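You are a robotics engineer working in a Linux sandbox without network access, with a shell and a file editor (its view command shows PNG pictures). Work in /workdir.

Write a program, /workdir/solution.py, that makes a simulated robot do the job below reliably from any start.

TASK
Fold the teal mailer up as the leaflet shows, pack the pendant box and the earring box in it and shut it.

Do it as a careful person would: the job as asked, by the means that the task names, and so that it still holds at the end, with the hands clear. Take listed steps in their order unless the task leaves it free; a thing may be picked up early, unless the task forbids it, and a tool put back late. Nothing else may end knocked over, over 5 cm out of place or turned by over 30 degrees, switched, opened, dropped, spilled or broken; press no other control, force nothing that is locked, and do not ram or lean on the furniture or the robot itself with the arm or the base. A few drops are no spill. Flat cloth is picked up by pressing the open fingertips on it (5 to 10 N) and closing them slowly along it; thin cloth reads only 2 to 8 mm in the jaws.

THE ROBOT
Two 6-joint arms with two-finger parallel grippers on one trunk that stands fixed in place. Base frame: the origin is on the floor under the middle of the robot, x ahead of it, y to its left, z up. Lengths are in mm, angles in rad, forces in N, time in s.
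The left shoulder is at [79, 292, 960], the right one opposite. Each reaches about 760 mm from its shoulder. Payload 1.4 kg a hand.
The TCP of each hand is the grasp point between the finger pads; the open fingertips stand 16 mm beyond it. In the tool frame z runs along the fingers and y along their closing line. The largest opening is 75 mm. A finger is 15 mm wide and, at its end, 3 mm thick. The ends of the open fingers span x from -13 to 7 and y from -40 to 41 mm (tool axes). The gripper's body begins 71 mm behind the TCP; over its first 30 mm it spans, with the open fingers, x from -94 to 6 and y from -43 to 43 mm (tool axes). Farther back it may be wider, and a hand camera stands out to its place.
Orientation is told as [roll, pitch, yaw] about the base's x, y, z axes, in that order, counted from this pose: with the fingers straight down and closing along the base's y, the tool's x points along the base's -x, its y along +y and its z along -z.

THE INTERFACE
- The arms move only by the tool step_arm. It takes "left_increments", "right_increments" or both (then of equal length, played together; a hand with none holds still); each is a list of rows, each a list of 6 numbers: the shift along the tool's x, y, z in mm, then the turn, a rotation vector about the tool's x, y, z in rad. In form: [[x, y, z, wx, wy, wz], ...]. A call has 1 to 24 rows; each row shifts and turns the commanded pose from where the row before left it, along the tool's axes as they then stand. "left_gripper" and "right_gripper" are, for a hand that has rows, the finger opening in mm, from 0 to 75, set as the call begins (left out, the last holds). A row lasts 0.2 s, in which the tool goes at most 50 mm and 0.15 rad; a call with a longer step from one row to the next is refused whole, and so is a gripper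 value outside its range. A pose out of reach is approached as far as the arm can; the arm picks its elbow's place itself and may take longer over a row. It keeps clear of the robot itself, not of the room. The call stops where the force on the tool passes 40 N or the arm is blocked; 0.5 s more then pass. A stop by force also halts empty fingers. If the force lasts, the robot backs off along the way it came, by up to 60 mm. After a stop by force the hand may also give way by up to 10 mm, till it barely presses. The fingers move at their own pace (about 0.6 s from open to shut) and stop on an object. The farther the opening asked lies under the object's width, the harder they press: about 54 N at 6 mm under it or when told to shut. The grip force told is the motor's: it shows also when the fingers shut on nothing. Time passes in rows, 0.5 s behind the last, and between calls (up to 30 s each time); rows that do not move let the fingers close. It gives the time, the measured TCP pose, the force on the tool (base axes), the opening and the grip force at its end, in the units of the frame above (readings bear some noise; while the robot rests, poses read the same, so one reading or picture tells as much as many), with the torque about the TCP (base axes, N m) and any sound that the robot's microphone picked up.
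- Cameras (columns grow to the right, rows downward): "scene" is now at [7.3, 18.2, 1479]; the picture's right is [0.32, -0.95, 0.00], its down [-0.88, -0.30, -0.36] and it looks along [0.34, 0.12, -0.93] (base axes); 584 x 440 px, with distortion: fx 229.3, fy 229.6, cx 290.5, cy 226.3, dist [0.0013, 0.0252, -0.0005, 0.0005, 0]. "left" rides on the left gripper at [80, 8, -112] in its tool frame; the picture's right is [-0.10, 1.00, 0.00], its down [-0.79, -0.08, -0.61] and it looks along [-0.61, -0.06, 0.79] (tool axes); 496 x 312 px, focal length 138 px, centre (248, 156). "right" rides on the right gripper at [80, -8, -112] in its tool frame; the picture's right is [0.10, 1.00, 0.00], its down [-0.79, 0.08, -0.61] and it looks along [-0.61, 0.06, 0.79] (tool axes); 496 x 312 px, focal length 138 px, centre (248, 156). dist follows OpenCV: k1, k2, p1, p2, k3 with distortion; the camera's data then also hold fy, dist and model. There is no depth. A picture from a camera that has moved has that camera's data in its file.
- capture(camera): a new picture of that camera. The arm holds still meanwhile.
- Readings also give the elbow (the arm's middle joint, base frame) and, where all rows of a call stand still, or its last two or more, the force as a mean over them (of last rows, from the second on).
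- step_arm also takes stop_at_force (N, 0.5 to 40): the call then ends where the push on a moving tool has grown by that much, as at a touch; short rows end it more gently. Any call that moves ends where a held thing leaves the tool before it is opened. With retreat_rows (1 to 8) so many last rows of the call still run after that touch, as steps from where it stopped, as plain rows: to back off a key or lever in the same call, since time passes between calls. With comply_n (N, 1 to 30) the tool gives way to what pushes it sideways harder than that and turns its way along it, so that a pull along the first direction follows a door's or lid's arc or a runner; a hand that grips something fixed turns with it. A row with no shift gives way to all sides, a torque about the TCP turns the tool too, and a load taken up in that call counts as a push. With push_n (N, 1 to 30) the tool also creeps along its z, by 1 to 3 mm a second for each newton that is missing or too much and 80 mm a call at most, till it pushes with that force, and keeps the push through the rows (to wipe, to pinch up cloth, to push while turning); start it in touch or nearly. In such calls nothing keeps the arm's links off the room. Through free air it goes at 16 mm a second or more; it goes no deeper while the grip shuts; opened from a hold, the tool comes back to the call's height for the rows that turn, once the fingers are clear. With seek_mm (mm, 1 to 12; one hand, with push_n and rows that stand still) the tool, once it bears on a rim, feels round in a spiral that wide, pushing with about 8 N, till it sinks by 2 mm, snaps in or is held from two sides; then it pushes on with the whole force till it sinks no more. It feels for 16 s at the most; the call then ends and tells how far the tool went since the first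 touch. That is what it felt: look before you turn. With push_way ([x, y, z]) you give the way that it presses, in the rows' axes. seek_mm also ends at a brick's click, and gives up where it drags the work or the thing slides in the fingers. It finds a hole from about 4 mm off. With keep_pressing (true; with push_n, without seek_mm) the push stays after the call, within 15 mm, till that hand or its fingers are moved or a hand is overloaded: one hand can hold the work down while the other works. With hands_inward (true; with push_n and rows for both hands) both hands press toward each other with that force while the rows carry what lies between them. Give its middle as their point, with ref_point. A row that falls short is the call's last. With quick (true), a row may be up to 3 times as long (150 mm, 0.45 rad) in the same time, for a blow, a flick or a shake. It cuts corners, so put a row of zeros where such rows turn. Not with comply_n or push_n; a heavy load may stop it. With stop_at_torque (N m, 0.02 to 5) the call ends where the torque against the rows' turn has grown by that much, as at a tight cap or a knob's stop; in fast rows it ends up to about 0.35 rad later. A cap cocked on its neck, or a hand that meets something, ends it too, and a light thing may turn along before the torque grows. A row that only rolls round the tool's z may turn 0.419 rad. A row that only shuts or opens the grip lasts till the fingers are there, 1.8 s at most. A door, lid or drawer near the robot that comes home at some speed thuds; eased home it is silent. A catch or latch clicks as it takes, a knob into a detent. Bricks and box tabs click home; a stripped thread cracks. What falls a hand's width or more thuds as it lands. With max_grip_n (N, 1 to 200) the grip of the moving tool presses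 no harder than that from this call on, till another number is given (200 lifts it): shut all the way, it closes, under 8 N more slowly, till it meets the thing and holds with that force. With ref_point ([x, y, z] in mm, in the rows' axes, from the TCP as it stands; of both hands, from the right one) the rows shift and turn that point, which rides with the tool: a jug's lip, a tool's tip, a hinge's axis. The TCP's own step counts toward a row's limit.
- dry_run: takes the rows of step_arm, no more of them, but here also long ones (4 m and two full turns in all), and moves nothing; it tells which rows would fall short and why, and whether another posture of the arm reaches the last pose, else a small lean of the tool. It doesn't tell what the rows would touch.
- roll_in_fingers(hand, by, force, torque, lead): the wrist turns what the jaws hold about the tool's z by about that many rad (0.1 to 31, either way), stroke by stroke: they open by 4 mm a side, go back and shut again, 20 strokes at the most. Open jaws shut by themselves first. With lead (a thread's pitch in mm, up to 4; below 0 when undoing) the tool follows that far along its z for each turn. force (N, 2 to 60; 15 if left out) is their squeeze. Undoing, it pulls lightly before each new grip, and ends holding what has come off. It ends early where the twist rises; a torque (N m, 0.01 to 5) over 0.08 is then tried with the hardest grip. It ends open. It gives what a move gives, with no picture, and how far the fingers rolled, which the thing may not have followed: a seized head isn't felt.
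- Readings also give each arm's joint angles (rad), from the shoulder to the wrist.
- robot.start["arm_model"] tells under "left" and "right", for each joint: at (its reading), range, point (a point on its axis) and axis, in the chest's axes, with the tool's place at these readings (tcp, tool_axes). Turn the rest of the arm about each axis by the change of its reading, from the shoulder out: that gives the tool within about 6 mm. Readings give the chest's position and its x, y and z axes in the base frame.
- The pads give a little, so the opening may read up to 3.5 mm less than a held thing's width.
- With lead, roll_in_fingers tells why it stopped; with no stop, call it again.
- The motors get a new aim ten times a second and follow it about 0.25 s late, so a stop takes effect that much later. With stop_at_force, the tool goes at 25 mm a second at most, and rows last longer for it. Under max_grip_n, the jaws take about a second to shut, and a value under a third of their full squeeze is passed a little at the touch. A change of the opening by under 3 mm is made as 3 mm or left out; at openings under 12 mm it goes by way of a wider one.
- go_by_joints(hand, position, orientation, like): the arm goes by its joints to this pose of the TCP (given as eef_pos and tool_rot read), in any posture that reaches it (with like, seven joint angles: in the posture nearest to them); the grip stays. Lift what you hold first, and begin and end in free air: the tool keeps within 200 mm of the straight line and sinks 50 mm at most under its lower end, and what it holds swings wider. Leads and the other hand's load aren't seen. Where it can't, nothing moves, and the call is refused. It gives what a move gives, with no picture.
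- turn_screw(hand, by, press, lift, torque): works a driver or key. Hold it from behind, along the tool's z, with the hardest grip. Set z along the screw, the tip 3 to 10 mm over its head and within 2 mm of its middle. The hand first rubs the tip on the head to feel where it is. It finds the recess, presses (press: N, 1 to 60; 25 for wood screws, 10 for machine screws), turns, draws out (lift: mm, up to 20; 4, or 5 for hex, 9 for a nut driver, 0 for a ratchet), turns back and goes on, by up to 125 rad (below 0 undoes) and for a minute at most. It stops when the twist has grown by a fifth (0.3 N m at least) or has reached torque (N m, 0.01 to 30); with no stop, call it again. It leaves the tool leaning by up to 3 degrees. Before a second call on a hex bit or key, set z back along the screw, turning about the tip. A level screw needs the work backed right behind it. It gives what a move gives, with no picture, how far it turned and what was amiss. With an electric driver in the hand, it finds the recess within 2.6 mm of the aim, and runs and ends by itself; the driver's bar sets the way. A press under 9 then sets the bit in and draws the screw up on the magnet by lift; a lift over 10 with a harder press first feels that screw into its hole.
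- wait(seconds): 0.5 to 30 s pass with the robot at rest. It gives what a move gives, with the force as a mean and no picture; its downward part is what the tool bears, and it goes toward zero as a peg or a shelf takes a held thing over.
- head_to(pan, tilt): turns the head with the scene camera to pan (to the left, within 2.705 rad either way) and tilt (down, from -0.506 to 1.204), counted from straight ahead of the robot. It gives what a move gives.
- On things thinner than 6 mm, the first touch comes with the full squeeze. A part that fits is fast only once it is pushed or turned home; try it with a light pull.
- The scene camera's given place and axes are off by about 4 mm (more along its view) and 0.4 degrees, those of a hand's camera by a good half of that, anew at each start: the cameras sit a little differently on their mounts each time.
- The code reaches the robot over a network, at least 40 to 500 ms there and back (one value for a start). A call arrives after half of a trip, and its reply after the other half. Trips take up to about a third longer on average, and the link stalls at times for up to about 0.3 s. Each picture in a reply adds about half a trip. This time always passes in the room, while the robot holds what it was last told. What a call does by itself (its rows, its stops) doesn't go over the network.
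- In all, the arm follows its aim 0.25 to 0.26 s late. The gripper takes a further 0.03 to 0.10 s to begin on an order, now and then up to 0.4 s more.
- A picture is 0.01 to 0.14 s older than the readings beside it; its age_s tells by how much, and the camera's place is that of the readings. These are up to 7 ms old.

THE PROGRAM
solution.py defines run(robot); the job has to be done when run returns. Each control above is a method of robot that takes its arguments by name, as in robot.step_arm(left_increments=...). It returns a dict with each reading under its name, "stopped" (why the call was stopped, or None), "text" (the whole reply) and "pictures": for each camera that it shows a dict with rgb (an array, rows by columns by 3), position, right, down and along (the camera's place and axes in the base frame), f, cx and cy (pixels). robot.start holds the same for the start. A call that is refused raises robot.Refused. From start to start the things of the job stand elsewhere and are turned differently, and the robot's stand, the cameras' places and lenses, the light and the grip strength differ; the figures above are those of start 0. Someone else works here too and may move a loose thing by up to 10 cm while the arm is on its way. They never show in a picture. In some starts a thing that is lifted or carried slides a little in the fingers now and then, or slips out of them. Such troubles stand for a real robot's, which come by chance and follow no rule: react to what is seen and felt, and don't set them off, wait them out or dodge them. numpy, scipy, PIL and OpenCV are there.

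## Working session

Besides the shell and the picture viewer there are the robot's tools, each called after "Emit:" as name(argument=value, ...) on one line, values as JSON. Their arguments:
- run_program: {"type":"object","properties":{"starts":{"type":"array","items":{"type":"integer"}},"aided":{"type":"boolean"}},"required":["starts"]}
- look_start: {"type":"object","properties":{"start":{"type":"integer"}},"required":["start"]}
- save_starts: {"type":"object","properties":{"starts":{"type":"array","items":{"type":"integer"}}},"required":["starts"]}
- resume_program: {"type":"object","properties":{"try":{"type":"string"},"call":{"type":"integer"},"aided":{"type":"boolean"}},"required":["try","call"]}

Start 0 reads:
clock: 0.0
left_eef_pos: [361.4, 161.9, 953.0]
left_tool_rot: [0.002, -0.007, -0.01]
left_force: [0.4, 0.0, 0.1]
left_ft_torque: [-0.04, -0.01, -0.03]
left_width: 75.0
left_grasp_force: 0.0
left_joint angles: [0.384, 0.384, 0.0, 1.471, 1.281, 1.576, 0.374]
left_elbow: [169.9, 256.0, 1205.1]
right_eef_pos: [262.1, -457.9, 990.8]
right_tool_rot: [-0.003, 0.011, -0.007]
right_force: [-0.4, -0.4, 0.4]
right_ft_torque: [0.0, 0.02, 0.01]
right_width: 75.0
right_grasp_force: 0.2
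right_joint angles: [-0.567, 0.084, 0.0, 1.698, 1.367, 1.58, -0.56]
right_elbow: [95.9, -321.9, 1223.1]
chest position: [0.2, 0.0, 960.0]
chest axes: [[1.0, 0.0004, 0.0], [-0.0004, 1.0, 0.0], [0.0, 0.0, 1.0]]
head pan, tilt: [0.33, 1.201]
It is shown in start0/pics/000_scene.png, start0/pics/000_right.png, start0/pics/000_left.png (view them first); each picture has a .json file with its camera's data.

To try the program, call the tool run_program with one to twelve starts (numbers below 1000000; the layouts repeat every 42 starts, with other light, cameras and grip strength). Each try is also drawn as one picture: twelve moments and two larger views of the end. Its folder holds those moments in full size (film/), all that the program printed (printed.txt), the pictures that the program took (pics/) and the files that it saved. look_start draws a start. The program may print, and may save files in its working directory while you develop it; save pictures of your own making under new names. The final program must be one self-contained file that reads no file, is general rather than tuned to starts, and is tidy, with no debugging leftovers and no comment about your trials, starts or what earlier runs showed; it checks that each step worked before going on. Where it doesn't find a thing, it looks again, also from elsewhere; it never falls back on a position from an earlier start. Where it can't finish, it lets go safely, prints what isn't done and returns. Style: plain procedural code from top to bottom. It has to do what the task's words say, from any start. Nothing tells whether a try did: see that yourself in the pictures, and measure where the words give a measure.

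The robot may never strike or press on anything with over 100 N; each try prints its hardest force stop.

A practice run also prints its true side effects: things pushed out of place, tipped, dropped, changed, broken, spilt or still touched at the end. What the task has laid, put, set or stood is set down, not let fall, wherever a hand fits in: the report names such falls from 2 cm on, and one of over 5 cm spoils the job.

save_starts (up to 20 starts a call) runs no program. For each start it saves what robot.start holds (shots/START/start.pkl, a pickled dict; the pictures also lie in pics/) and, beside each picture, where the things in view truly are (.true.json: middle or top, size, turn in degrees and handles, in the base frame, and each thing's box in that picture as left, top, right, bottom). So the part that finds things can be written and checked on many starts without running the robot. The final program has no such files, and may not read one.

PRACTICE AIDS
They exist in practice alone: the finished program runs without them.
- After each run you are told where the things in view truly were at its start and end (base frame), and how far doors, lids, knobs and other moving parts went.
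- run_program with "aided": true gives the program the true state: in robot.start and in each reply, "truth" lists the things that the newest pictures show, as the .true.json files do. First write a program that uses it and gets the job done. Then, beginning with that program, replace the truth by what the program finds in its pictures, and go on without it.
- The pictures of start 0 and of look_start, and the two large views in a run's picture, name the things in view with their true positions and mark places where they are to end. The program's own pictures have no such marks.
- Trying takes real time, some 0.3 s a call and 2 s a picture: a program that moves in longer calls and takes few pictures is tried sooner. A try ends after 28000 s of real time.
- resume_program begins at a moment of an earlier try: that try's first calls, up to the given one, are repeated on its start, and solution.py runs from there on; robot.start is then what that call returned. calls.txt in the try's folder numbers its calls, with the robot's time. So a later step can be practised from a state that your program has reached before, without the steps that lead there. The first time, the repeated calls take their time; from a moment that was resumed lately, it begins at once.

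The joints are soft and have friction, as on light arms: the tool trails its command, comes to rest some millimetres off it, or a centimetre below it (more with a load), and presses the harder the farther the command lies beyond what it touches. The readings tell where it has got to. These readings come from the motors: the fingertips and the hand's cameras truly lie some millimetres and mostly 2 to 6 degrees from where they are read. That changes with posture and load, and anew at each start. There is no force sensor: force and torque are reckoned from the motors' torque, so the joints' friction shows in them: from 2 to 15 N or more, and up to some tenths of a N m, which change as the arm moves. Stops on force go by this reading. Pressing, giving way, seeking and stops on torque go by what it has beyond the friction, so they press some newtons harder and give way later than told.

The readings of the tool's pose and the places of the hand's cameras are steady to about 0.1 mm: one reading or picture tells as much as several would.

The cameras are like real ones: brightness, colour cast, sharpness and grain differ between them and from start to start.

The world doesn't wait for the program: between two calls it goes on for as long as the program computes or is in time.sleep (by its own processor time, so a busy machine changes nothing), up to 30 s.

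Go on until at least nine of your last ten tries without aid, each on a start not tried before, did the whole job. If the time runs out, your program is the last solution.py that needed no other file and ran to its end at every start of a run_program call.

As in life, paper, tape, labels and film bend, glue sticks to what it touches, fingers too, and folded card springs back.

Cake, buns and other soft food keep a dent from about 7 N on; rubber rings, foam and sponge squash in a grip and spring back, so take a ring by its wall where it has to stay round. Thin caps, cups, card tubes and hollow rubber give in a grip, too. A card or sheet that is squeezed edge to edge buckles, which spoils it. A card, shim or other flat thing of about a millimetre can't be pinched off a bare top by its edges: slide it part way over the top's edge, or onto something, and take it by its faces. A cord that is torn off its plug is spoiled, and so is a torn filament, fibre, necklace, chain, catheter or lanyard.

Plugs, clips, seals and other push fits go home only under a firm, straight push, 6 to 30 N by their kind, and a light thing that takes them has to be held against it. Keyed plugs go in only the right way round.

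```bash
cd /workdir; ls -laR . | head -50; cat start0/pics/*.json; nproc; free -g; python3 -V
```

```text
.:
total 16
drwxr-xr-x  4 agent agent 4096 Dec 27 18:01 .
drwxr-xr-x 22 root  root  4096 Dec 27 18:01 ..
drwxr-xr-x  2 agent agent 4096 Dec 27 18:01 pics
drwxr-xr-x  3 agent agent 4096 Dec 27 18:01 start0

./pics:
total 8
drwxr-xr-x 2 agent agent 4096 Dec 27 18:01 .
drwxr-xr-x 4 agent agent 4096 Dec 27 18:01 ..

./start0:
total 12
drwxr-xr-x 3 agent agent 4096 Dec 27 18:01 .
drwxr-xr-x 4 agent agent 4096 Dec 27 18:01 ..
drwxr-xr-x 2 agent agent 4096 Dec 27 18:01 pics

./start0/pics:
total 804
drwxr-xr-x 2 agent agent   4096 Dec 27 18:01 .
drwxr-xr-x 3 agent agent   4096 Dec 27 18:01 ..
-rw-r--r-- 1 agent agent    194 Jan  1  1970 000_left.json
-rw-r--r-- 1 agent agent 235186 Jan  1  1970 000_left.png
-rw-r--r-- 1 agent agent    197 Jan  1  1970 000_right.json
-rw-r--r-- 1 agent agent 231073 Jan  1  1970 000_right.png
-rw-r--r-- 1 agent agent    270 Jan  1  1970 000_scene.json
-rw-r--r-- 1 agent agent 328733 Jan  1  1970 000_scene.png
{"position": [282.3, 170.4, 1065.9], "right": [0.106, 0.9944, 0.002], "down": [0.7821, -0.0847, 0.6174], "along": [0.614, -0.0639, -0.7867], "f": 137.6, "cx": 248.0, "cy": 156.0, "age_s": 0.034}{"position": [183.8, -464.6, 1103.3], "right": [-0.0923, 0.9958, -0.0032], "down": [0.7938, 0.0755, 0.6034], "along": [0.6011, 0.053, -0.7974], "f": 137.6, "cx": 248.0, "cy": 156.0, "age_s": 0.043}{"position": [7.3, 18.2, 1479.0], "right": [0.3244, -0.9459, 0.0], "down": [-0.8816, -0.3023, -0.3624], "along": [0.3428, 0.1175, -0.932], "f": 229.3, "cx": 290.5, "cy": 226.3, "fy": 229.6, "dist": [0.0013, 0.0252, -0.0005, 0.0005, 0], "model": "radial", "age_s": 0.033}2
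               total        used        free      shared  buff/cache   available
Mem:               3           0           3           0           0           3
Swap:              0           0           0
Python 3.13.15
```

View /workdir/start0/pics/000_scene.png

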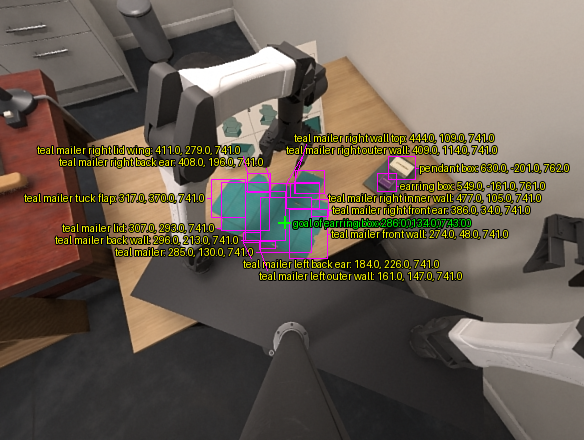

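View /workdir/start0/pics/000_right.png

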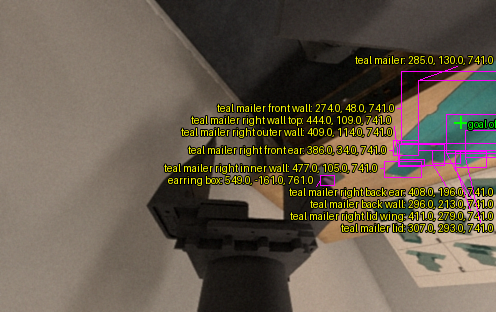

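View /workdir/start0/pics/000_left.png

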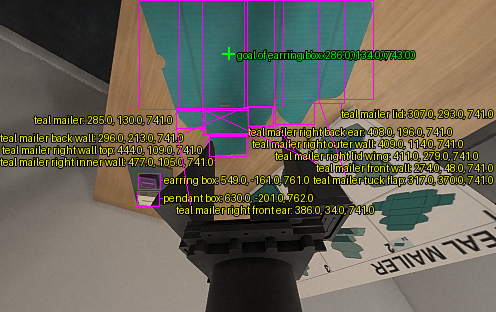

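Emit:
save_starts(starts=[0,1,2,3,4,5,6,7,8,9,10,11,12,13,14,15,16,17,18,19])

```text
shots/0: start.pkl, pics/000_scene.true.json, pics/000_right.true.json, pics/000_left.true.json
shots/1: start.pkl, pics/000_scene.true.json, pics/000_right.true.json, pics/000_left.true.json
shots/2: start.pkl, pics/000_scene.true.json, pics/000_right.true.json, pics/000_left.true.json
shots/3: start.pkl, pics/000_scene.true.json, pics/000_right.true.json, pics/000_left.true.json
shots/4: start.pkl, pics/000_scene.true.json, pics/000_right.true.json, pics/000_left.true.json
shots/5: start.pkl, pics/000_scene.true.json, pics/000_right.true.json, pics/000_left.true.json
shots/6: start.pkl, pics/000_scene.true.json, pics/000_right.true.json, pics/000_left.true.json
shots/7: start.pkl, pics/000_scene.true.json, pics/000_right.true.json, pics/000_left.true.json
shots/8: start.pkl, pics/000_scene.true.json, pics/000_right.true.json, pics/000_left.true.json
shots/9: start.pkl, pics/000_scene.true.json, pics/000_right.true.json, pics/000_left.true.json
shots/10: start.pkl, pics/000_scene.true.json, pics/000_right.true.json, pics/000_left.true.json
shots/11: start.pkl, pics/000_scene.true.json, pics/000_right.true.json, pics/000_left.true.json
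shots/12: start.pkl, pics/000_scene.true.json, pics/000_right.true.json, pics/000_left.true.json
shots/13: start.pkl, pics/000_scene.true.json, pics/000_right.true.json, pics/000_left.true.json
shots/14: start.pkl, pics/000_scene.true.json, pics/000_right.true.json, pics/000_left.true.json
shots/15: start.pkl, pics/000_scene.true.json, pics/000_right.true.json, pics/000_left.true.json
shots/16: start.pkl, pics/000_scene.true.json, pics/000_right.true.json, pics/000_left.true.json
shots/17: start.pkl, pics/000_scene.true.json, pics/000_right.true.json, pics/000_left.true.json
shots/18: start.pkl, pics/000_scene.true.json, pics/000_right.true.json, pics/000_left.true.json
shots/19: start.pkl, pics/000_scene.true.json, pics/000_right.true.json, pics/000_left.true.json
```

```bash
cd /workdir; ls -R shots/0; cat shots/0/pics/000_scene.true.json; echo; python3 -c "
import pickle
d=pickle.load(open('shots/0/start.pkl','rb'))
for k,v in d.items():
    if k=='pictures':
        for c,p in v.items(): print(c,{a:(b if a!='rgb' else b.shape) for a,b in p.items()})
    else: print(k,':',v)
"; pip list 2>/dev/null
```

```text
shots/0:
pics
start.pkl

shots/0/pics:
000_left.json
000_left.png
000_left.true.json
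000_right.json
000_right.png
000_right.true.json
000_scene.json
000_scene.png
000_scene.true.json
{"time_s": 0.0, "things": [{"name": "teal mailer", "centre": [285.0, 130.0, 741.0], "size": [186.0, 103.0, 3.0], "yaw": -8.0, "tilt": 0, "foot_top_z": [740.0, 743.0], "box": [260, 197, 311, 252]}, {"name": "pendant box", "centre": [630.0, -201.0, 762.0], "size": [75.0, 52.0, 20.0], "yaw": 67.0, "tilt": 0, "foot_top_z": [752.0, 772.0], "box": [388, 156, 415, 179]}, {"name": "teal mailer inside", "top": [286.0, 134.0, 743.0], "size": [142.0, 76.0], "yaw": -8.0}, {"name": "earring box", "centre": [549.0, -161.0, 761.0], "size": [48.0, 48.0, 18.0], "yaw": 67.0, "tilt": 0, "foot_top_z": [752.0, 770.0], "box": [377, 173, 396, 191]}, {"name": "teal mailer right back ear", "centre": [408.0, 196.0, 741.0], "handles": [[424.0, 190.0, 741.0]], "moves": "turns", "axis": [-0.13, -0.99, 0.0], "pivot": [385.0, 201.0, 741.0], "now": 0.0, "shut_open": [90.0, 0.0], "box": [270, 183, 290, 197]}, {"name": "teal mailer right outer wall", "centre": [409.0, 114.0, 741.0], "moves": "turns", "axis": [-0.13, -0.99, 0.0], "pivot": [378.0, 118.0, 741.0], "now": -0.0, "shut_open": [90.0, 0.0], "box": [286, 183, 319, 208]}, {"name": "teal mailer back wall", "centre": [296.0, 213.0, 741.0], "moves": "turns", "axis": [0.99, -0.13, 0.0], "pivot": [292.0, 181.0, 741.0], "now": -0.0, "shut_open": [90.0, 0.0], "box": [245, 191, 285, 240]}, {"name": "teal mailer right wall top", "centre": [444.0, 109.0, 741.0], "moves": "turns", "axis": [-0.13, -0.99, 0.0], "pivot": [440.0, 110.0, 741.0], "now": -0.0, "shut_open": [90.0, 0.0], "box": [294, 182, 319, 193]}, {"name": "teal mailer right lid wing", "centre": [411.0, 279.0, 741.0], "handles": [[435.0, 286.0, 741.0]], "moves": "turns", "axis": [-0.13, -0.99, 0.0], "pivot":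 [388.0, 281.0, 741.0], "now": 0.0, "shut_open": [90.0, 0.0], "box": [247, 173, 270, 192]}, {"name": "teal mailer right inner wall", "centre": [477.0, 105.0, 741.0], "handles": [[500.0, 101.0, 741.0]], "moves": "turns", "axis": [-0.13, -0.99, 0.0], "pivot": [447.0, 109.0, 741.0], "now": -0.0, "shut_open": [90.0, 0.0], "box": [295, 170, 324, 193]}, {"name": "teal mailer right front ear", "centre": [386.0, 34.0, 741.0], "handles": [[403.0, 36.0, 741.0]], "moves": "turns", "axis": [-0.13, -0.99, 0.0], "pivot": [363.0, 35.0, 741.0], "now": -0.0, "shut_open": [90.0, 0.0], "box": [311, 199, 328, 216]}, {"name": "teal mailer lid", "centre": [307.0, 293.0, 741.0], "moves": "turns", "axis": [0.99, -0.13, 0.0], "pivot": [300.0, 244.0, 741.0], "now": -0.0, "shut_open": [90.0, 0.0], "box": [221, 182, 269, 230]}, {"name": "teal mailer front wall", "centre": [274.0, 48.0, 741.0], "moves": "turns", "axis": [-0.99, 0.13, 0.0], "pivot": [278.0, 79.0, 741.0], "now": 0.0, "shut_open": [90.0, 0.0], "box": [289, 209, 327, 258]}, {"name": "teal mailer left back ear", "centre": [184.0, 226.0, 741.0], "handles": [[167.0, 225.0, 741.0]], "moves": "turns", "axis": [0.13, 0.99, 0.0], "pivot": [207.0, 225.0, 741.0], "now": 0.0, "shut_open": [90.0, 0.0], "box": [243, 232, 260, 242]}, {"name": "teal mailer left outer wall", "centre": [161.0, 147.0, 741.0], "moves": "turns", "axis": [0.13, 0.99, 0.0], "pivot": [193.0, 143.0, 741.0], "now": -0.0, "shut_open": [90.0, 0.0], "box": [259, 241, 275, 248]}, {"name": "teal mailer tuck flap", "centre": [317.0, 370.0, 741.0], "handles": [[320.0, 390.0, 741.0]], "moves": "turns", "axis": [0.99, -0.13, 0.0], "pivot": [314.0, 342.0, 741.0], "now": -0.0, "shut_open": [90.0, 0.0], "box": [211, 179, 245, 217]}]}
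stopped : None
text : clock: 0.0
left_eef_pos: [361.4, 161.9, 953.0]
left_tool_rot: [0.002, -0.007, -0.01]
left_force: [0.4, 0.0, 0.1]
left_ft_torque: [-0.04, -0.01, -0.03]
left_width: 75.0
left_grasp_force: 0.0
left_joint angles: [0.384, 0.384, 0.0, 1.471, 1.281, 1.576, 0.374]
left_elbow: [169.9, 256.0, 1205.1]
right_eef_pos: [262.1, -457.9, 990.8]
right_tool_rot: [-0.003, 0.011, -0.007]
right_force: [-0.4, -0.4, 0.4]
right_ft_torque: [0.0, 0.02, 0.01]
right_width: 75.0
right_grasp_force: 0.2
right_joint angles: [-0.567, 0.084, 0.0, 1.698, 1.367, 1.58, -0.56]
right_elbow: [95.9, -321.9, 1223.1]
chest position: [0.2, 0.0, 960.0]
chest axes: [[1.0, 0.0004, 0.0], [-0.0004, 1.0, 0.0], [0.0, 0.0, 1.0]]
head pan, tilt: [0.33, 1.201]
clock : 0.0
left_eef_pos : [361.4, 161.9, 953.0]
left_tool_rot : [0.002, -0.007, -0.01]
left_force : [0.4, 0.0, 0.1]
left_ft_torque : [-0.04, -0.01, -0.03]
left_width : 75.0
left_grasp_force : 0.0
left_joint angles : [0.384, 0.384, 0.0, 1.471, 1.281, 1.576, 0.374]
left_elbow : [169.9, 256.0, 1205.1]
right_eef_pos : [262.1, -457.9, 990.8]
right_tool_rot : [-0.003, 0.011, -0.007]
right_force : [-0.4, -0.4, 0.4]
right_ft_torque : [0.0, 0.02, 0.01]
right_width : 75.0
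right_grasp_force : 0.2
right_joint angles : [-0.567, 0.084, 0.0, 1.698, 1.367, 1.58, -0.56]
right_elbow : [95.9, -321.9, 1223.1]
chest position : [0.2, 0.0, 960.0]
chest axes : [[1.0, 0.0004, 0.0], [-0.0004, 1.0, 0.0], [0.0, 0.0, 1.0]]
head pan, tilt : [0.33, 1.201]
scene {'position': array([   7.3,   18.2, 1479. ]), 'right': array([ 0.3244, -0.9459,  0.    ]), 'down': array([-0.8816, -0.3023, -0.3624]), 'along': array([ 0.3428,  0.1175, -0.932 ]), 'f': 229.3, 'cx': 290.5, 'cy': 226.3, 'fy': 229.6, 'dist': array([ 0.0013,  0.0252, -0.0005,  0.0005,  0.    ]), 'model': 'radial', 'age_s': 0.033, 'rgb': (440, 584, 3)}
right {'position': array([ 183.8, -464.6, 1103.3]), 'right': array([-0.0923,  0.9958, -0.0032]), 'down': array([0.7938, 0.0755, 0.6034]), 'along': array([ 0.6011,  0.053 , -0.7974]), 'f': 137.6, 'cx': 248.0, 'cy': 156.0, 'age_s': 0.043, 'rgb': (312, 496, 3)}
left {'position': array([ 282.3,  170.4, 1065.9]), 'right': array([0.106 , 0.9944, 0.002 ]), 'down': array([ 0.7821, -0.0847,  0.6174]), 'along': array([ 0.614 , -0.0639, -0.7867]), 'f': 137.6, 'cx': 248.0, 'cy': 156.0, 'age_s': 0.034, 'rgb': (312, 496, 3)}
arm_model : {'left': {'at': [0.3838, 0.3838, 0.0, 1.47096, 1.28072, 1.57516, 0.37333], 'range': [[-2.58309, 3.01942], [-1.53589, 2.05949], [0.0, 0.0], [0.03491, 3.05433], [-1.53589, 1.53589], [0.03491, 3.10669], [-2.05949, 2.05949]], 'point': [[60.0, 300.0, -40.9], [78.5, 292.5, 0.0], [78.5, 292.5, 0.0], [170.2, 255.5, 244.8], [403.9, 161.1, 233.7], [440.9, 146.2, 160.0], [404.6, 161.0, 124.4]], 'axis': [[0.0, 0.0, -1.0], [0.3744, 0.9273, 0.0], [0.0, 0.0, 0.0], [0.3744, 0.9273, 0.0], [0.3744, 0.9273, 0.0], [0.9273, -0.3744, 0.0061], [-0.0073, -0.0018, 1.0]], 'slides': [False, False, False, False, False, False, False], 'tcp': [361.5, 161.7, -6.9], 'tool_axes':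 [[-0.9999, 0.0104, -0.0073], [0.0104, 0.9999, 0.0019], [0.0073, 0.0018, -1.0]]}, 'right': {'at': [-0.56706, 0.08325, 0.0, 1.69803, 1.36712, 1.579, -0.56008], 'range': [[-2.58309, 3.01942], [-1.53589, 2.05949], [0.0, 0.0], [0.03491, 3.05433], [-1.53589, 1.53589], [0.03491, 3.10669], [-2.05949, 2.05949]], 'point': [[60.0, -300.0, -40.9], [76.9, -310.7, 0.0], [76.9, -310.7, 0.0], [95.4, -322.5, 263.1], [308.0, -457.9, 270.6], [340.9, -478.9, 196.3], [307.3, -457.8, 161.3]], 'axis': [[0.0, 0.0, 1.0], [0.5372, 0.8435, 0.0], [0.0, 0.0, 0.0], [0.5372, 0.8435, 0.0], [0.5372, 0.8435, 0.0], [-0.8435, 0.5372, 0.0068], [-0.0101, -0.0032, -0.9999]], 'slides': [False, False, False, False, False, False, False], 'tcp': [261.9, -457.9, 30.7], 'tool_axes': [[-0.9999, 0.0071, 0.0101], [0.007, 1.0, -0.0033], [-0.0101, -0.0032, -0.9999]]}}
```

Emit:
save_starts(starts=[20,21,22,23,24,25,26,27,28,29,30,31,32,33,34,35,36,37,38,39])

```text
shots/20: start.pkl, pics/000_scene.true.json, pics/000_right.true.json, pics/000_left.true.json
shots/21: start.pkl, pics/000_scene.true.json, pics/000_right.true.json, pics/000_left.true.json
shots/22: start.pkl, pics/000_scene.true.json, pics/000_right.true.json, pics/000_left.true.json
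shots/23: start.pkl, pics/000_scene.true.json, pics/000_right.true.json, pics/000_left.true.json
shots/24: start.pkl, pics/000_scene.true.json, pics/000_right.true.json, pics/000_left.true.json
shots/25: start.pkl, pics/000_scene.true.json, pics/000_right.true.json, pics/000_left.true.json
shots/26: start.pkl, pics/000_scene.true.json, pics/000_right.true.json, pics/000_left.true.json
shots/27: start.pkl, pics/000_scene.true.json, pics/000_right.true.json, pics/000_left.true.json
shots/28: start.pkl, pics/000_scene.true.json, pics/000_right.true.json, pics/000_left.true.json
shots/29: start.pkl, pics/000_scene.true.json, pics/000_right.true.json, pics/000_left.true.json
shots/30: start.pkl, pics/000_scene.true.json, pics/000_right.true.json, pics/000_left.true.json
shots/31: start.pkl, pics/000_scene.true.json, pics/000_right.true.json, pics/000_left.true.json
shots/32: start.pkl, pics/000_scene.true.json, pics/000_right.true.json, pics/000_left.true.json
shots/33: start.pkl, pics/000_scene.true.json, pics/000_right.true.json, pics/000_left.true.json
shots/34: start.pkl, pics/000_scene.true.json, pics/000_right.true.json, pics/000_left.true.json
shots/35: start.pkl, pics/000_scene.true.json, pics/000_right.true.json, pics/000_left.true.json
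shots/36: start.pkl, pics/000_scene.true.json, pics/000_right.true.json, pics/000_left.true.json
shots/37: start.pkl, pics/000_scene.true.json, pics/000_right.true.json, pics/000_left.true.json
shots/38: start.pkl, pics/000_scene.true.json, pics/000_right.true.json, pics/000_left.true.json
shots/39: start.pkl, pics/000_scene.true.json, pics/000_right.true.json, pics/000_left.true.json
```

Emit:
save_starts(starts=[40,41,42,43,84])

```text
shots/40: start.pkl, pics/000_scene.true.json, pics/000_right.true.json, pics/000_left.true.json
shots/41: start.pkl, pics/000_scene.true.json, pics/000_right.true.json, pics/000_left.true.json
shots/42: start.pkl, pics/000_scene.true.json, pics/000_right.true.json, pics/000_left.true.json
shots/43: start.pkl, pics/000_scene.true.json, pics/000_right.true.json, pics/000_left.true.json
shots/84: start.pkl, pics/000_scene.true.json, pics/000_right.true.json, pics/000_left.true.json
```

```bash
cd /workdir; mkdir -p tmp; python3 -c "
import cv2,numpy as np
print(cv2.__version__)
for n,rng in enumerate([range(0,9),range(9,18)]):
    ims=[cv2.imread(f'shots/{s}/pics/000_scene.png') for s in rng]
    print([i.shape for i in ims])
    ims=[cv2.resize(i,(584,440)) for i in ims]
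    for i,s in zip(ims,rng): cv2.putText(i,str(s),(5,25),0,0.8,(0,255,255),2)
    cv2.imwrite(f'tmp/m{n}.png',np.vstack([np.hstack(ims[k*3:k*3+3]) for k in range(3)]))
"
python3 - <<'E'
import json,pickle,glob
for s in list(range(44))+[84]:
    T={}
    for c in ['scene','left','right']:
        for t in json.load(open(f'shots/{s}/pics/000_{c}.true.json'))['things']: T[t['name']]=t
    d=pickle.load(open(f'shots/{s}/start.pkl','rb'))
    o=[n for n in T if 'mailer' not in n or n.endswith('mailer')]
    print(s,d['head pan, tilt'],d['chest position'],[(n,T[n].get('centre'),T[n].get('size'),T[n].get('yaw')) for n in sorted(o,reverse=True)])
E
```

```text
4.12.0
[(440, 584, 3), (440, 584, 3), (440, 584, 3), (440, 584, 3), (440, 584, 3), (440, 584, 3), (440, 584, 3), (440, 584, 3), (440, 584, 3)]
[(440, 584, 3), (440, 584, 3), (440, 584, 3), (440, 584, 3), (440, 584, 3), (440, 584, 3), (440, 584, 3), (440, 584, 3), (440, 584, 3)]
0 [0.33, 1.201] [0.2, 0.0, 960.0] [('teal mailer', [285.0, 130.0, 741.0], [186.0, 103.0, 3.0], -8.0), ('pendant box', [630.0, -201.0, 762.0], [75.0, 52.0, 20.0], 67.0), ('earring box', [549.0, -161.0, 761.0], [48.0, 48.0, 18.0], 67.0)]Traceback (most recent call last):
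  File "<stdin>", line 8, in <module>
KeyError: 'head pan, tilt'
```

View /workdir/tmp/m0.png

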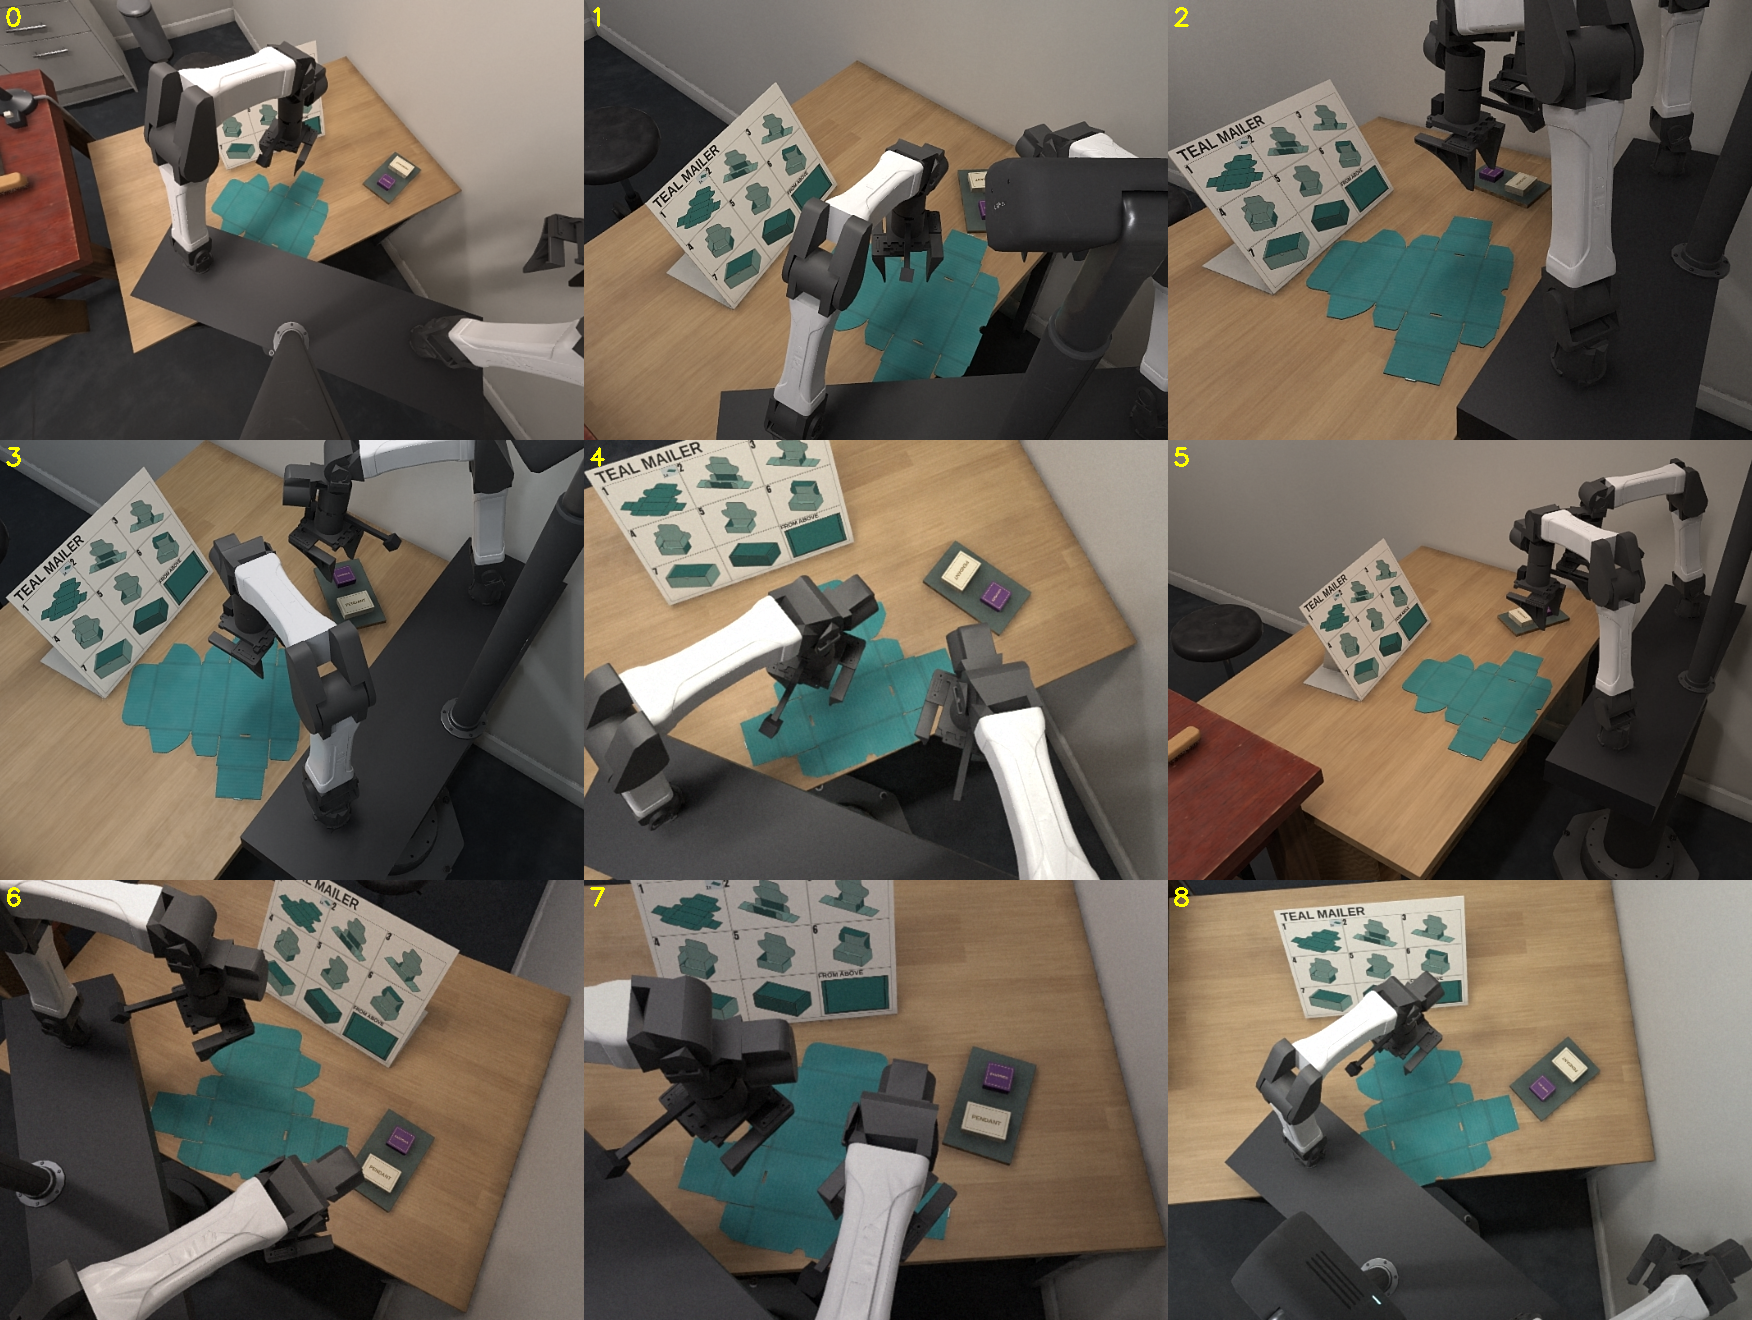

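```bash
cd /workdir; python3 - <<'E'
import json,pickle,glob
import numpy as np
for s in list(range(44))+[84]:
    T={}
    for c in ['scene','left','right']:
        for t in json.load(open(f'shots/{s}/pics/000_{c}.true.json'))['things']: T[t['name']]=t
    d=pickle.load(open(f'shots/{s}/start.pkl','rb'))
    o=[n for n in T if 'mailer' not in n or n.endswith('mailer')]
    p=d['pictures']['scene']
    print(s,d.get('head pan, tilt'),d['chest position'][2],p['position'].round(),p['f'],[(n[:4],*[[int(x) for x in T[n].get(k)] for k in('centre','size')],int(T[n].get('yaw'))) for n in sorted(o,reverse=True)])
E
```

```text
0 [0.33, 1.201] 960.0 [   7.   18. 1479.] 229.3 [('teal', [285, 130, 741], [186, 103, 3], -8), ('pend', [630, -201, 762], [75, 52, 20], 67), ('earr', [549, -161, 761], [48, 48, 18], 67)]
1 None 959.9 [-280.  191. 1859.] 597.6 [('teal', [372, 20, 741], [186, 103, 3], -30), ('pend', [717, -149, 762], [75, 52, 20], 91), ('earr', [627, -146, 761], [48, 48, 18], 91)]
2 None 960.0 [  -0.  700. 1343.] 455.5 [('teal', [351, 150, 741], [186, 103, 3], -73), ('pend', [373, -235, 762], [75, 52, 20], -94), ('orde', [417, -240, 746], [120, 200, 12], -97), ('earr', [462, -246, 761], [48, 48, 18], -94)]
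3 None 960.1 [ -78.  612. 1902.] 597.6 [('teal', [360, 166, 741], [186, 103, 3], -58), ('pend', [304, -175, 762], [75, 52, 20], -125), ('orde', [340, -203, 746], [120, 200, 12], -128), ('earr', [375, -231, 761], [48, 48, 18], -125)]
4 None 959.9 [ 207.  -38. 1770.] 508.7 [('teal', [350, 74, 741], [186, 103, 3], -48), ('pend', [696, -38, 762], [75, 52, 20], 166), ('earr', [670, -124, 761], [48, 48, 18], 166)]
5 None 960.0 [-149. 1288. 1820.] 597.6 [('teal', [401, 195, 741], [186, 103, 3], -84), ('pend', [521, -166, 762], [75, 52, 20], 151), ('earr', [473, -242, 761], [48, 48, 18], 151)]
6 None 960.0 [ 346. -285. 1674.] 433.1 [('teal', [353, 25, 741], [186, 103, 3], -29), ('pend', [591, -166, 762], [75, 52, 20], -50), ('earr', [663, -112, 761], [48, 48, 18], -50)]
7 None 960.2 [ 203. -242. 1701.] 597.6 [('teal', [350, 20, 741], [186, 103, 3], -60), ('pend', [623, -125, 762], [75, 52, 20], -64), ('earr', [706, -91, 761], [48, 48, 18], -64)]
8 None 960.0 [ 130.  -78. 2192.] 597.6 [('teal', [271, 140, 741], [186, 103, 3], -34), ('pend', [631, -19, 762], [75, 52, 20], 83), ('earr', [543, -5, 761], [48, 48, 18], 83)]
9 None 959.8 [ 158. -232. 2067.] 597.6 [('teal', [311, 123, 741], [186, 103, 3], -55), ('pend', [586, -140, 762], [75, 52, 20], -39), ('earr', [646, -73, 761], [48, 48, 18], -39)]
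10 [-0.204, 1.07] 960.0 [  18.  -13. 1487.] 219.9 [('teal', [327, 35, 741], [186, 103, 3], -63), ('pend', [607, -185, 762], [75, 52, 20], -72), ('earr', [694, -161, 761], [48, 48, 18], -72)]
11 None 960.1 [ 496. -158. 1792.] 404.6 [('teal', [251, 101, 741], [186, 103, 3], -23), ('pend', [604, -80, 762], [75, 52, 20], -152), ('earr', [641, -162, 761], [48, 48, 18], -152)]
12 None 959.9 [-739.  240. 2116.] 597.6 [('teal', [372, 84, 741], [186, 103, 3], -42), ('pend', [634, -142, 762], [75, 52, 20], -128), ('earr', [702, -201, 761], [48, 48, 18], -128)]
13 None 959.9 [ 361. -520. 2144.] 597.6 [('teal', [375, 57, 741], [186, 103, 3], -65), ('pend', [712, -126, 762], [75, 52, 20], 7), ('earr', [706, -36, 761], [48, 48, 18], 7)]
14 None 960.1 [ 635. -302. 1741.] 533.5 [('teal', [362, -5, 741], [186, 103, 3], -28), ('pend', [555, -218, 762], [75, 52, 20], -52), ('earr', [629, -167, 761], [48, 48, 18], -52)]
15 None 960.1 [ 165.    9. 1854.] 427.8 [('teal', [446, 45, 741], [186, 103, 3], -75), ('pend', [646, -106, 762], [75, 52, 20], -159), ('earr', [674, -192, 761], [48, 48, 18], -159)]
16 None 959.9 [ 212.  -54. 1850.] 444.6 [('teal', [331, 112, 741], [186, 103, 3], -9), ('pend', [599, -118, 762], [75, 52, 20], -10), ('earr', [620, -30, 761], [48, 48, 18], -10)]
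17 None 960.0 [-280.  138. 1673.] 597.6 [('teal', [416, 91, 741], [186, 103, 3], -36), ('pend', [623, -149, 762], [75, 52, 20], -48), ('earr', [693, -93, 761], [48, 48, 18], -48)]
18 None 960.0 [-140.  618. 1440.] 514.7 [('teal', [326, 109, 741], [186, 103, 3], -78), ('pend', [600, -114, 762], [75, 52, 20], -16), ('earr', [629, -29, 761], [48, 48, 18], -16)]
19 [-0.054, 1.037] 960.0 [  22.   -4. 1489.] 285.0 [('teal', [351, 82, 741], [186, 103, 3], -61), ('pend', [647, -109, 762], [75, 52, 20], -115), ('earr', [727, -151, 761], [48, 48, 18], -115)]
20 None 959.9 [ 417. -152. 1748.] 493.1 [('teal', [436, -36, 741], [186, 103, 3], -19), ('pend', [691, -254, 762], [75, 52, 20], -58), ('earr', [769, -211, 761], [48, 48, 18], -58)]
21 None 960.1 [-921.  153. 2058.] 597.6 [('teal', [439, 67, 741], [186, 103, 3], -11), ('pend', [622, -218, 762], [75, 52, 20], -73), ('nail', [185, 822, 917], [95, 36, 34], -45), ('earr', [710, -196, 761], [48, 48, 18], -73)]
22 None 959.9 [-735.  180. 1585.] 591.8 [('teal', [389, 6, 741], [186, 103, 3], -57), ('pend', [726, -259, 762], [75, 52, 20], 72), ('nail', [185, 751, 917], [95, 36, 34], -45), ('earr', [642, -227, 761], [48, 48, 18], 72)]
23 None 959.9 [-483.  -34. 1381.] 443.8 [('teal', [398, 44, 741], [186, 103, 3], -64), ('pend', [700, -108, 762], [75, 52, 20], 169), ('earr', [679, -195, 761], [48, 48, 18], 169)]
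24 None 959.8 [ 378. -446. 2139.] 597.6 [('teal', [329, 103, 741], [186, 103, 3], -39), ('pend', [666, -120, 762], [75, 52, 20], 34), ('earr', [619, -43, 761], [48, 48, 18], 34)]
25 None 959.9 [ 216. -333. 1768.] 506.3 [('teal', [305, 92, 741], [186, 103, 3], -75), ('pend', [485, -141, 762], [75, 52, 20], -91), ('earr', [575, -148, 761], [48, 48, 18], -91)]
26 None 960.0 [ 279. -621. 1669.] 597.6 [('teal', [334, 66, 741], [186, 103, 3], -80), ('pend', [669, -146, 762], [75, 52, 20], 127), ('earr', [595, -196, 761], [48, 48, 18], 127)]
27 None 960.1 [ 538. -274. 1809.] 480.2 [('teal', [492, 124, 741], [186, 103, 3], -7), ('pend', [725, -145, 762], [75, 52, 20], 7), ('earr', [719, -55, 761], [48, 48, 18], 7)]
28 None 959.9 [ 332. -393. 1782.] 578.2 [('teal', [366, 82, 741], [186, 103, 3], -67), ('pend', [650, -120, 762], [75, 52, 20], -123), ('earr', [722, -174, 761], [48, 48, 18], -123)]
29 None 959.9 [ 651. -261. 1752.] 370.9 [('teal', [448, 69, 741], [186, 103, 3], -51), ('pend', [745, -151, 762], [75, 52, 20], 116), ('earr', [662, -186, 761], [48, 48, 18], 116)]
30 None 959.9 [ 276. -345. 2138.] 597.6 [('teal', [279, 146, 741], [186, 103, 3], -19), ('pend', [486, -63, 762], [75, 52, 20], -89), ('earr', [576, -66, 761], [48, 48, 18], -89)]
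31 None 959.9 [-157.  241. 1642.] 455.6 [('teal', [373, 104, 741], [186, 103, 3], -30), ('pend', [625, -212, 762], [75, 52, 20], 12), ('earr', [611, -123, 761], [48, 48, 18], 12)]
32 None 960.2 [ 381. -314. 1768.] 423.9 [('teal', [280, 71, 741], [186, 103, 3], -44), ('pend', [604, -146, 762], [75, 52, 20], 58), ('earr', [530, -95, 761], [48, 48, 18], 58)]
33 None 960.1 [-399.  100. 1472.] 561.2 [('teal', [357, 122, 741], [186, 103, 3], -47), ('pend', [653, -26, 762], [75, 52, 20], 148), ('earr', [602, -99, 761], [48, 48, 18], 148)]
34 None 960.0 [-418.  230. 1968.] 597.6 [('teal', [409, 157, 741], [186, 103, 3], -18), ('pend', [639, -91, 762], [75, 52, 20], -50), ('earr', [711, -37, 761], [48, 48, 18], -50)]
35 None 960.0 [ 272.  -98. 1842.] 455.0 [('teal', [353, 47, 741], [186, 103, 3], -57), ('pend', [623, -154, 762], [75, 52, 20], -21), ('earr', [660, -72, 761], [48, 48, 18], -21)]
36 None 960.0 [ 510. -406. 1761.] 395.3 [('teal', [341, 59, 741], [186, 103, 3], -49), ('pend', [717, -253, 762], [75, 52, 20], 34), ('earr', [671, -175, 761], [48, 48, 18], 34)]
37 None 960.1 [ 358. -230. 1712.] 423.3 [('teal', [380, 134, 741], [186, 103, 3], -12), ('pend', [635, -24, 762], [75, 52, 20], 120), ('earr', [555, -64, 761], [48, 48, 18], 120)]
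38 None 959.9 [ 368. -291. 1756.] 425.2 [('teal', [400, 17, 741], [186, 103, 3], -20), ('pend', [659, -139, 762], [75, 52, 20], 124), ('earr', [582, -185, 761], [48, 48, 18], 124)]
39 None 960.1 [ 539. -294. 1787.] 469.6 [('teal', [416, 74, 741], [186, 103, 3], -62), ('pend', [714, -33, 762], [75, 52, 20], 119), ('earr', [634, -73, 761], [48, 48, 18], 119)]
40 None 960.1 [ 186.  -15. 1826.] 435.6 [('teal', [300, 110, 741], [186, 103, 3], -34), ('pend', [538, -154, 762], [75, 52, 20], -49), ('earr', [609, -99, 761], [48, 48, 18], -49)]
41 None 960.1 [ 375.  660. 1483.] 422.6 [('teal', [442, 131, 741], [186, 103, 3], -74), ('pend', [541, -240, 762], [75, 52, 20], 77), ('orde', [498, -228, 746], [120, 200, 12], 74), ('earr', [455, -215, 761], [48, 48, 18], 77)]
42 None 960.0 [ 245. -256. 2147.] 597.6 [('teal', [285, 130, 741], [186, 103, 3], -8), ('pend', [630, -201, 762], [75, 52, 20], 67), ('earr', [549, -161, 761], [48, 48, 18], 67)]
43 None 960.1 [-613.  224. 2098.] 597.6 [('teal', [372, 20, 741], [186, 103, 3], -30), ('pend', [717, -149, 762], [75, 52, 20], 91), ('earr', [627, -146, 761], [48, 48, 18], 91)]
84 None 959.9 [ 183. -132. 1804.] 513.0 [('teal', [285, 130, 741], [186, 103, 3], -8), ('pend', [630, -201, 762], [75, 52, 20], 67), ('earr', [549, -161, 761], [48, 48, 18], 67)]
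```

View /workdir/tmp/m1.png

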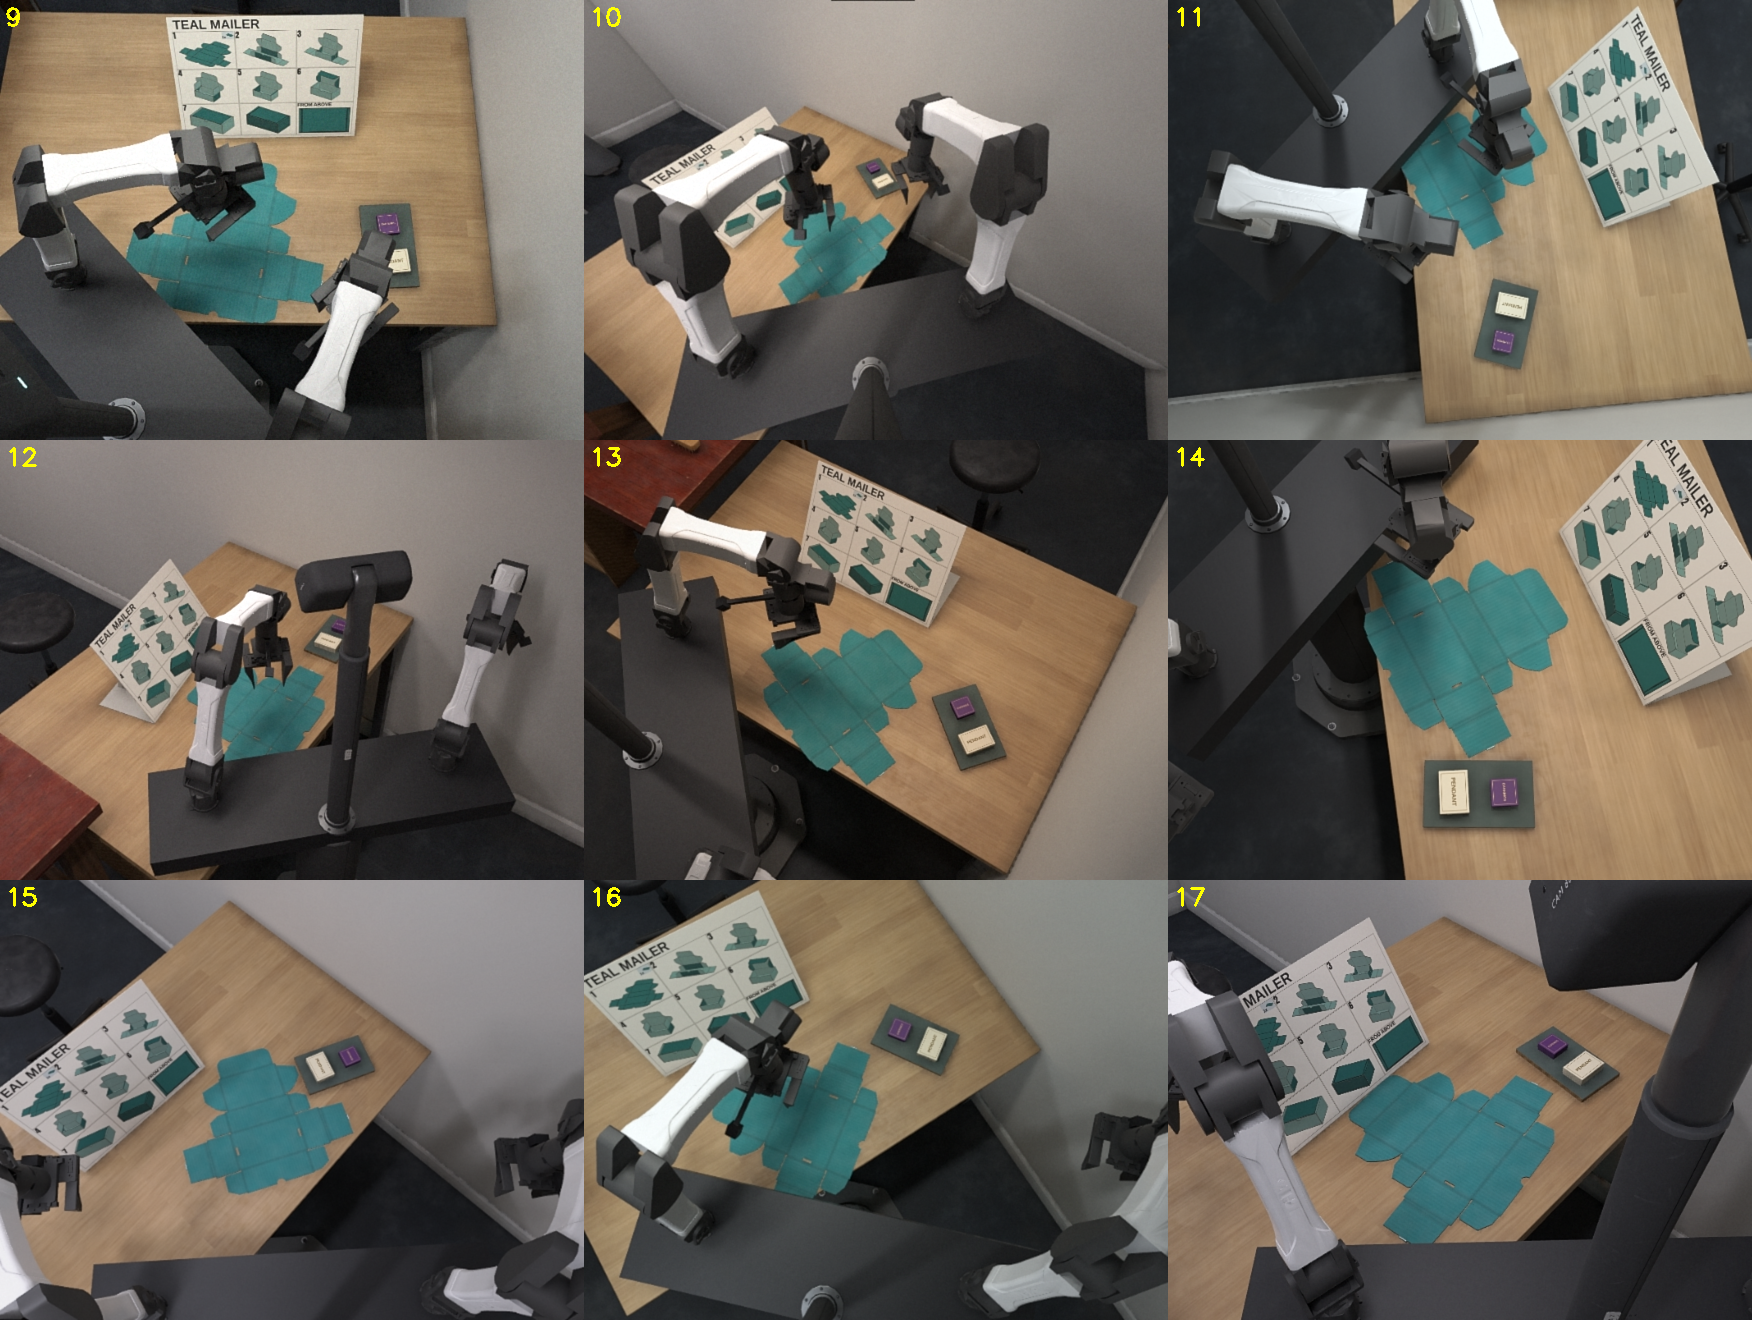

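```bash
cd /workdir; python3 -c "
import cv2,numpy as np
i=cv2.imread('shots/9/pics/000_scene.png')[5:145,155:375]
a=cv2.resize(i,None,fx=6,fy=6,interpolation=cv2.INTER_CUBIC)
cv2.imwrite('tmp/a.png',a)
for n,rng in enumerate([range(18,27),range(27,36),range(36,44)]):
    ims=[cv2.imread(f'shots/{s}/pics/000_scene.png') for s in rng]
    for i,s in zip(ims,rng): cv2.putText(i,str(s),(5,25),0,0.8,(0,255,255),2)
    while len(ims)<9: ims.append(ims[0]*0)
    cv2.imwrite(f'tmp/m{n+2}.png',np.vstack([np.hstack(ims[k*3:k*3+3]) for k in range(3)]))
"
```

```text
(no output)
```

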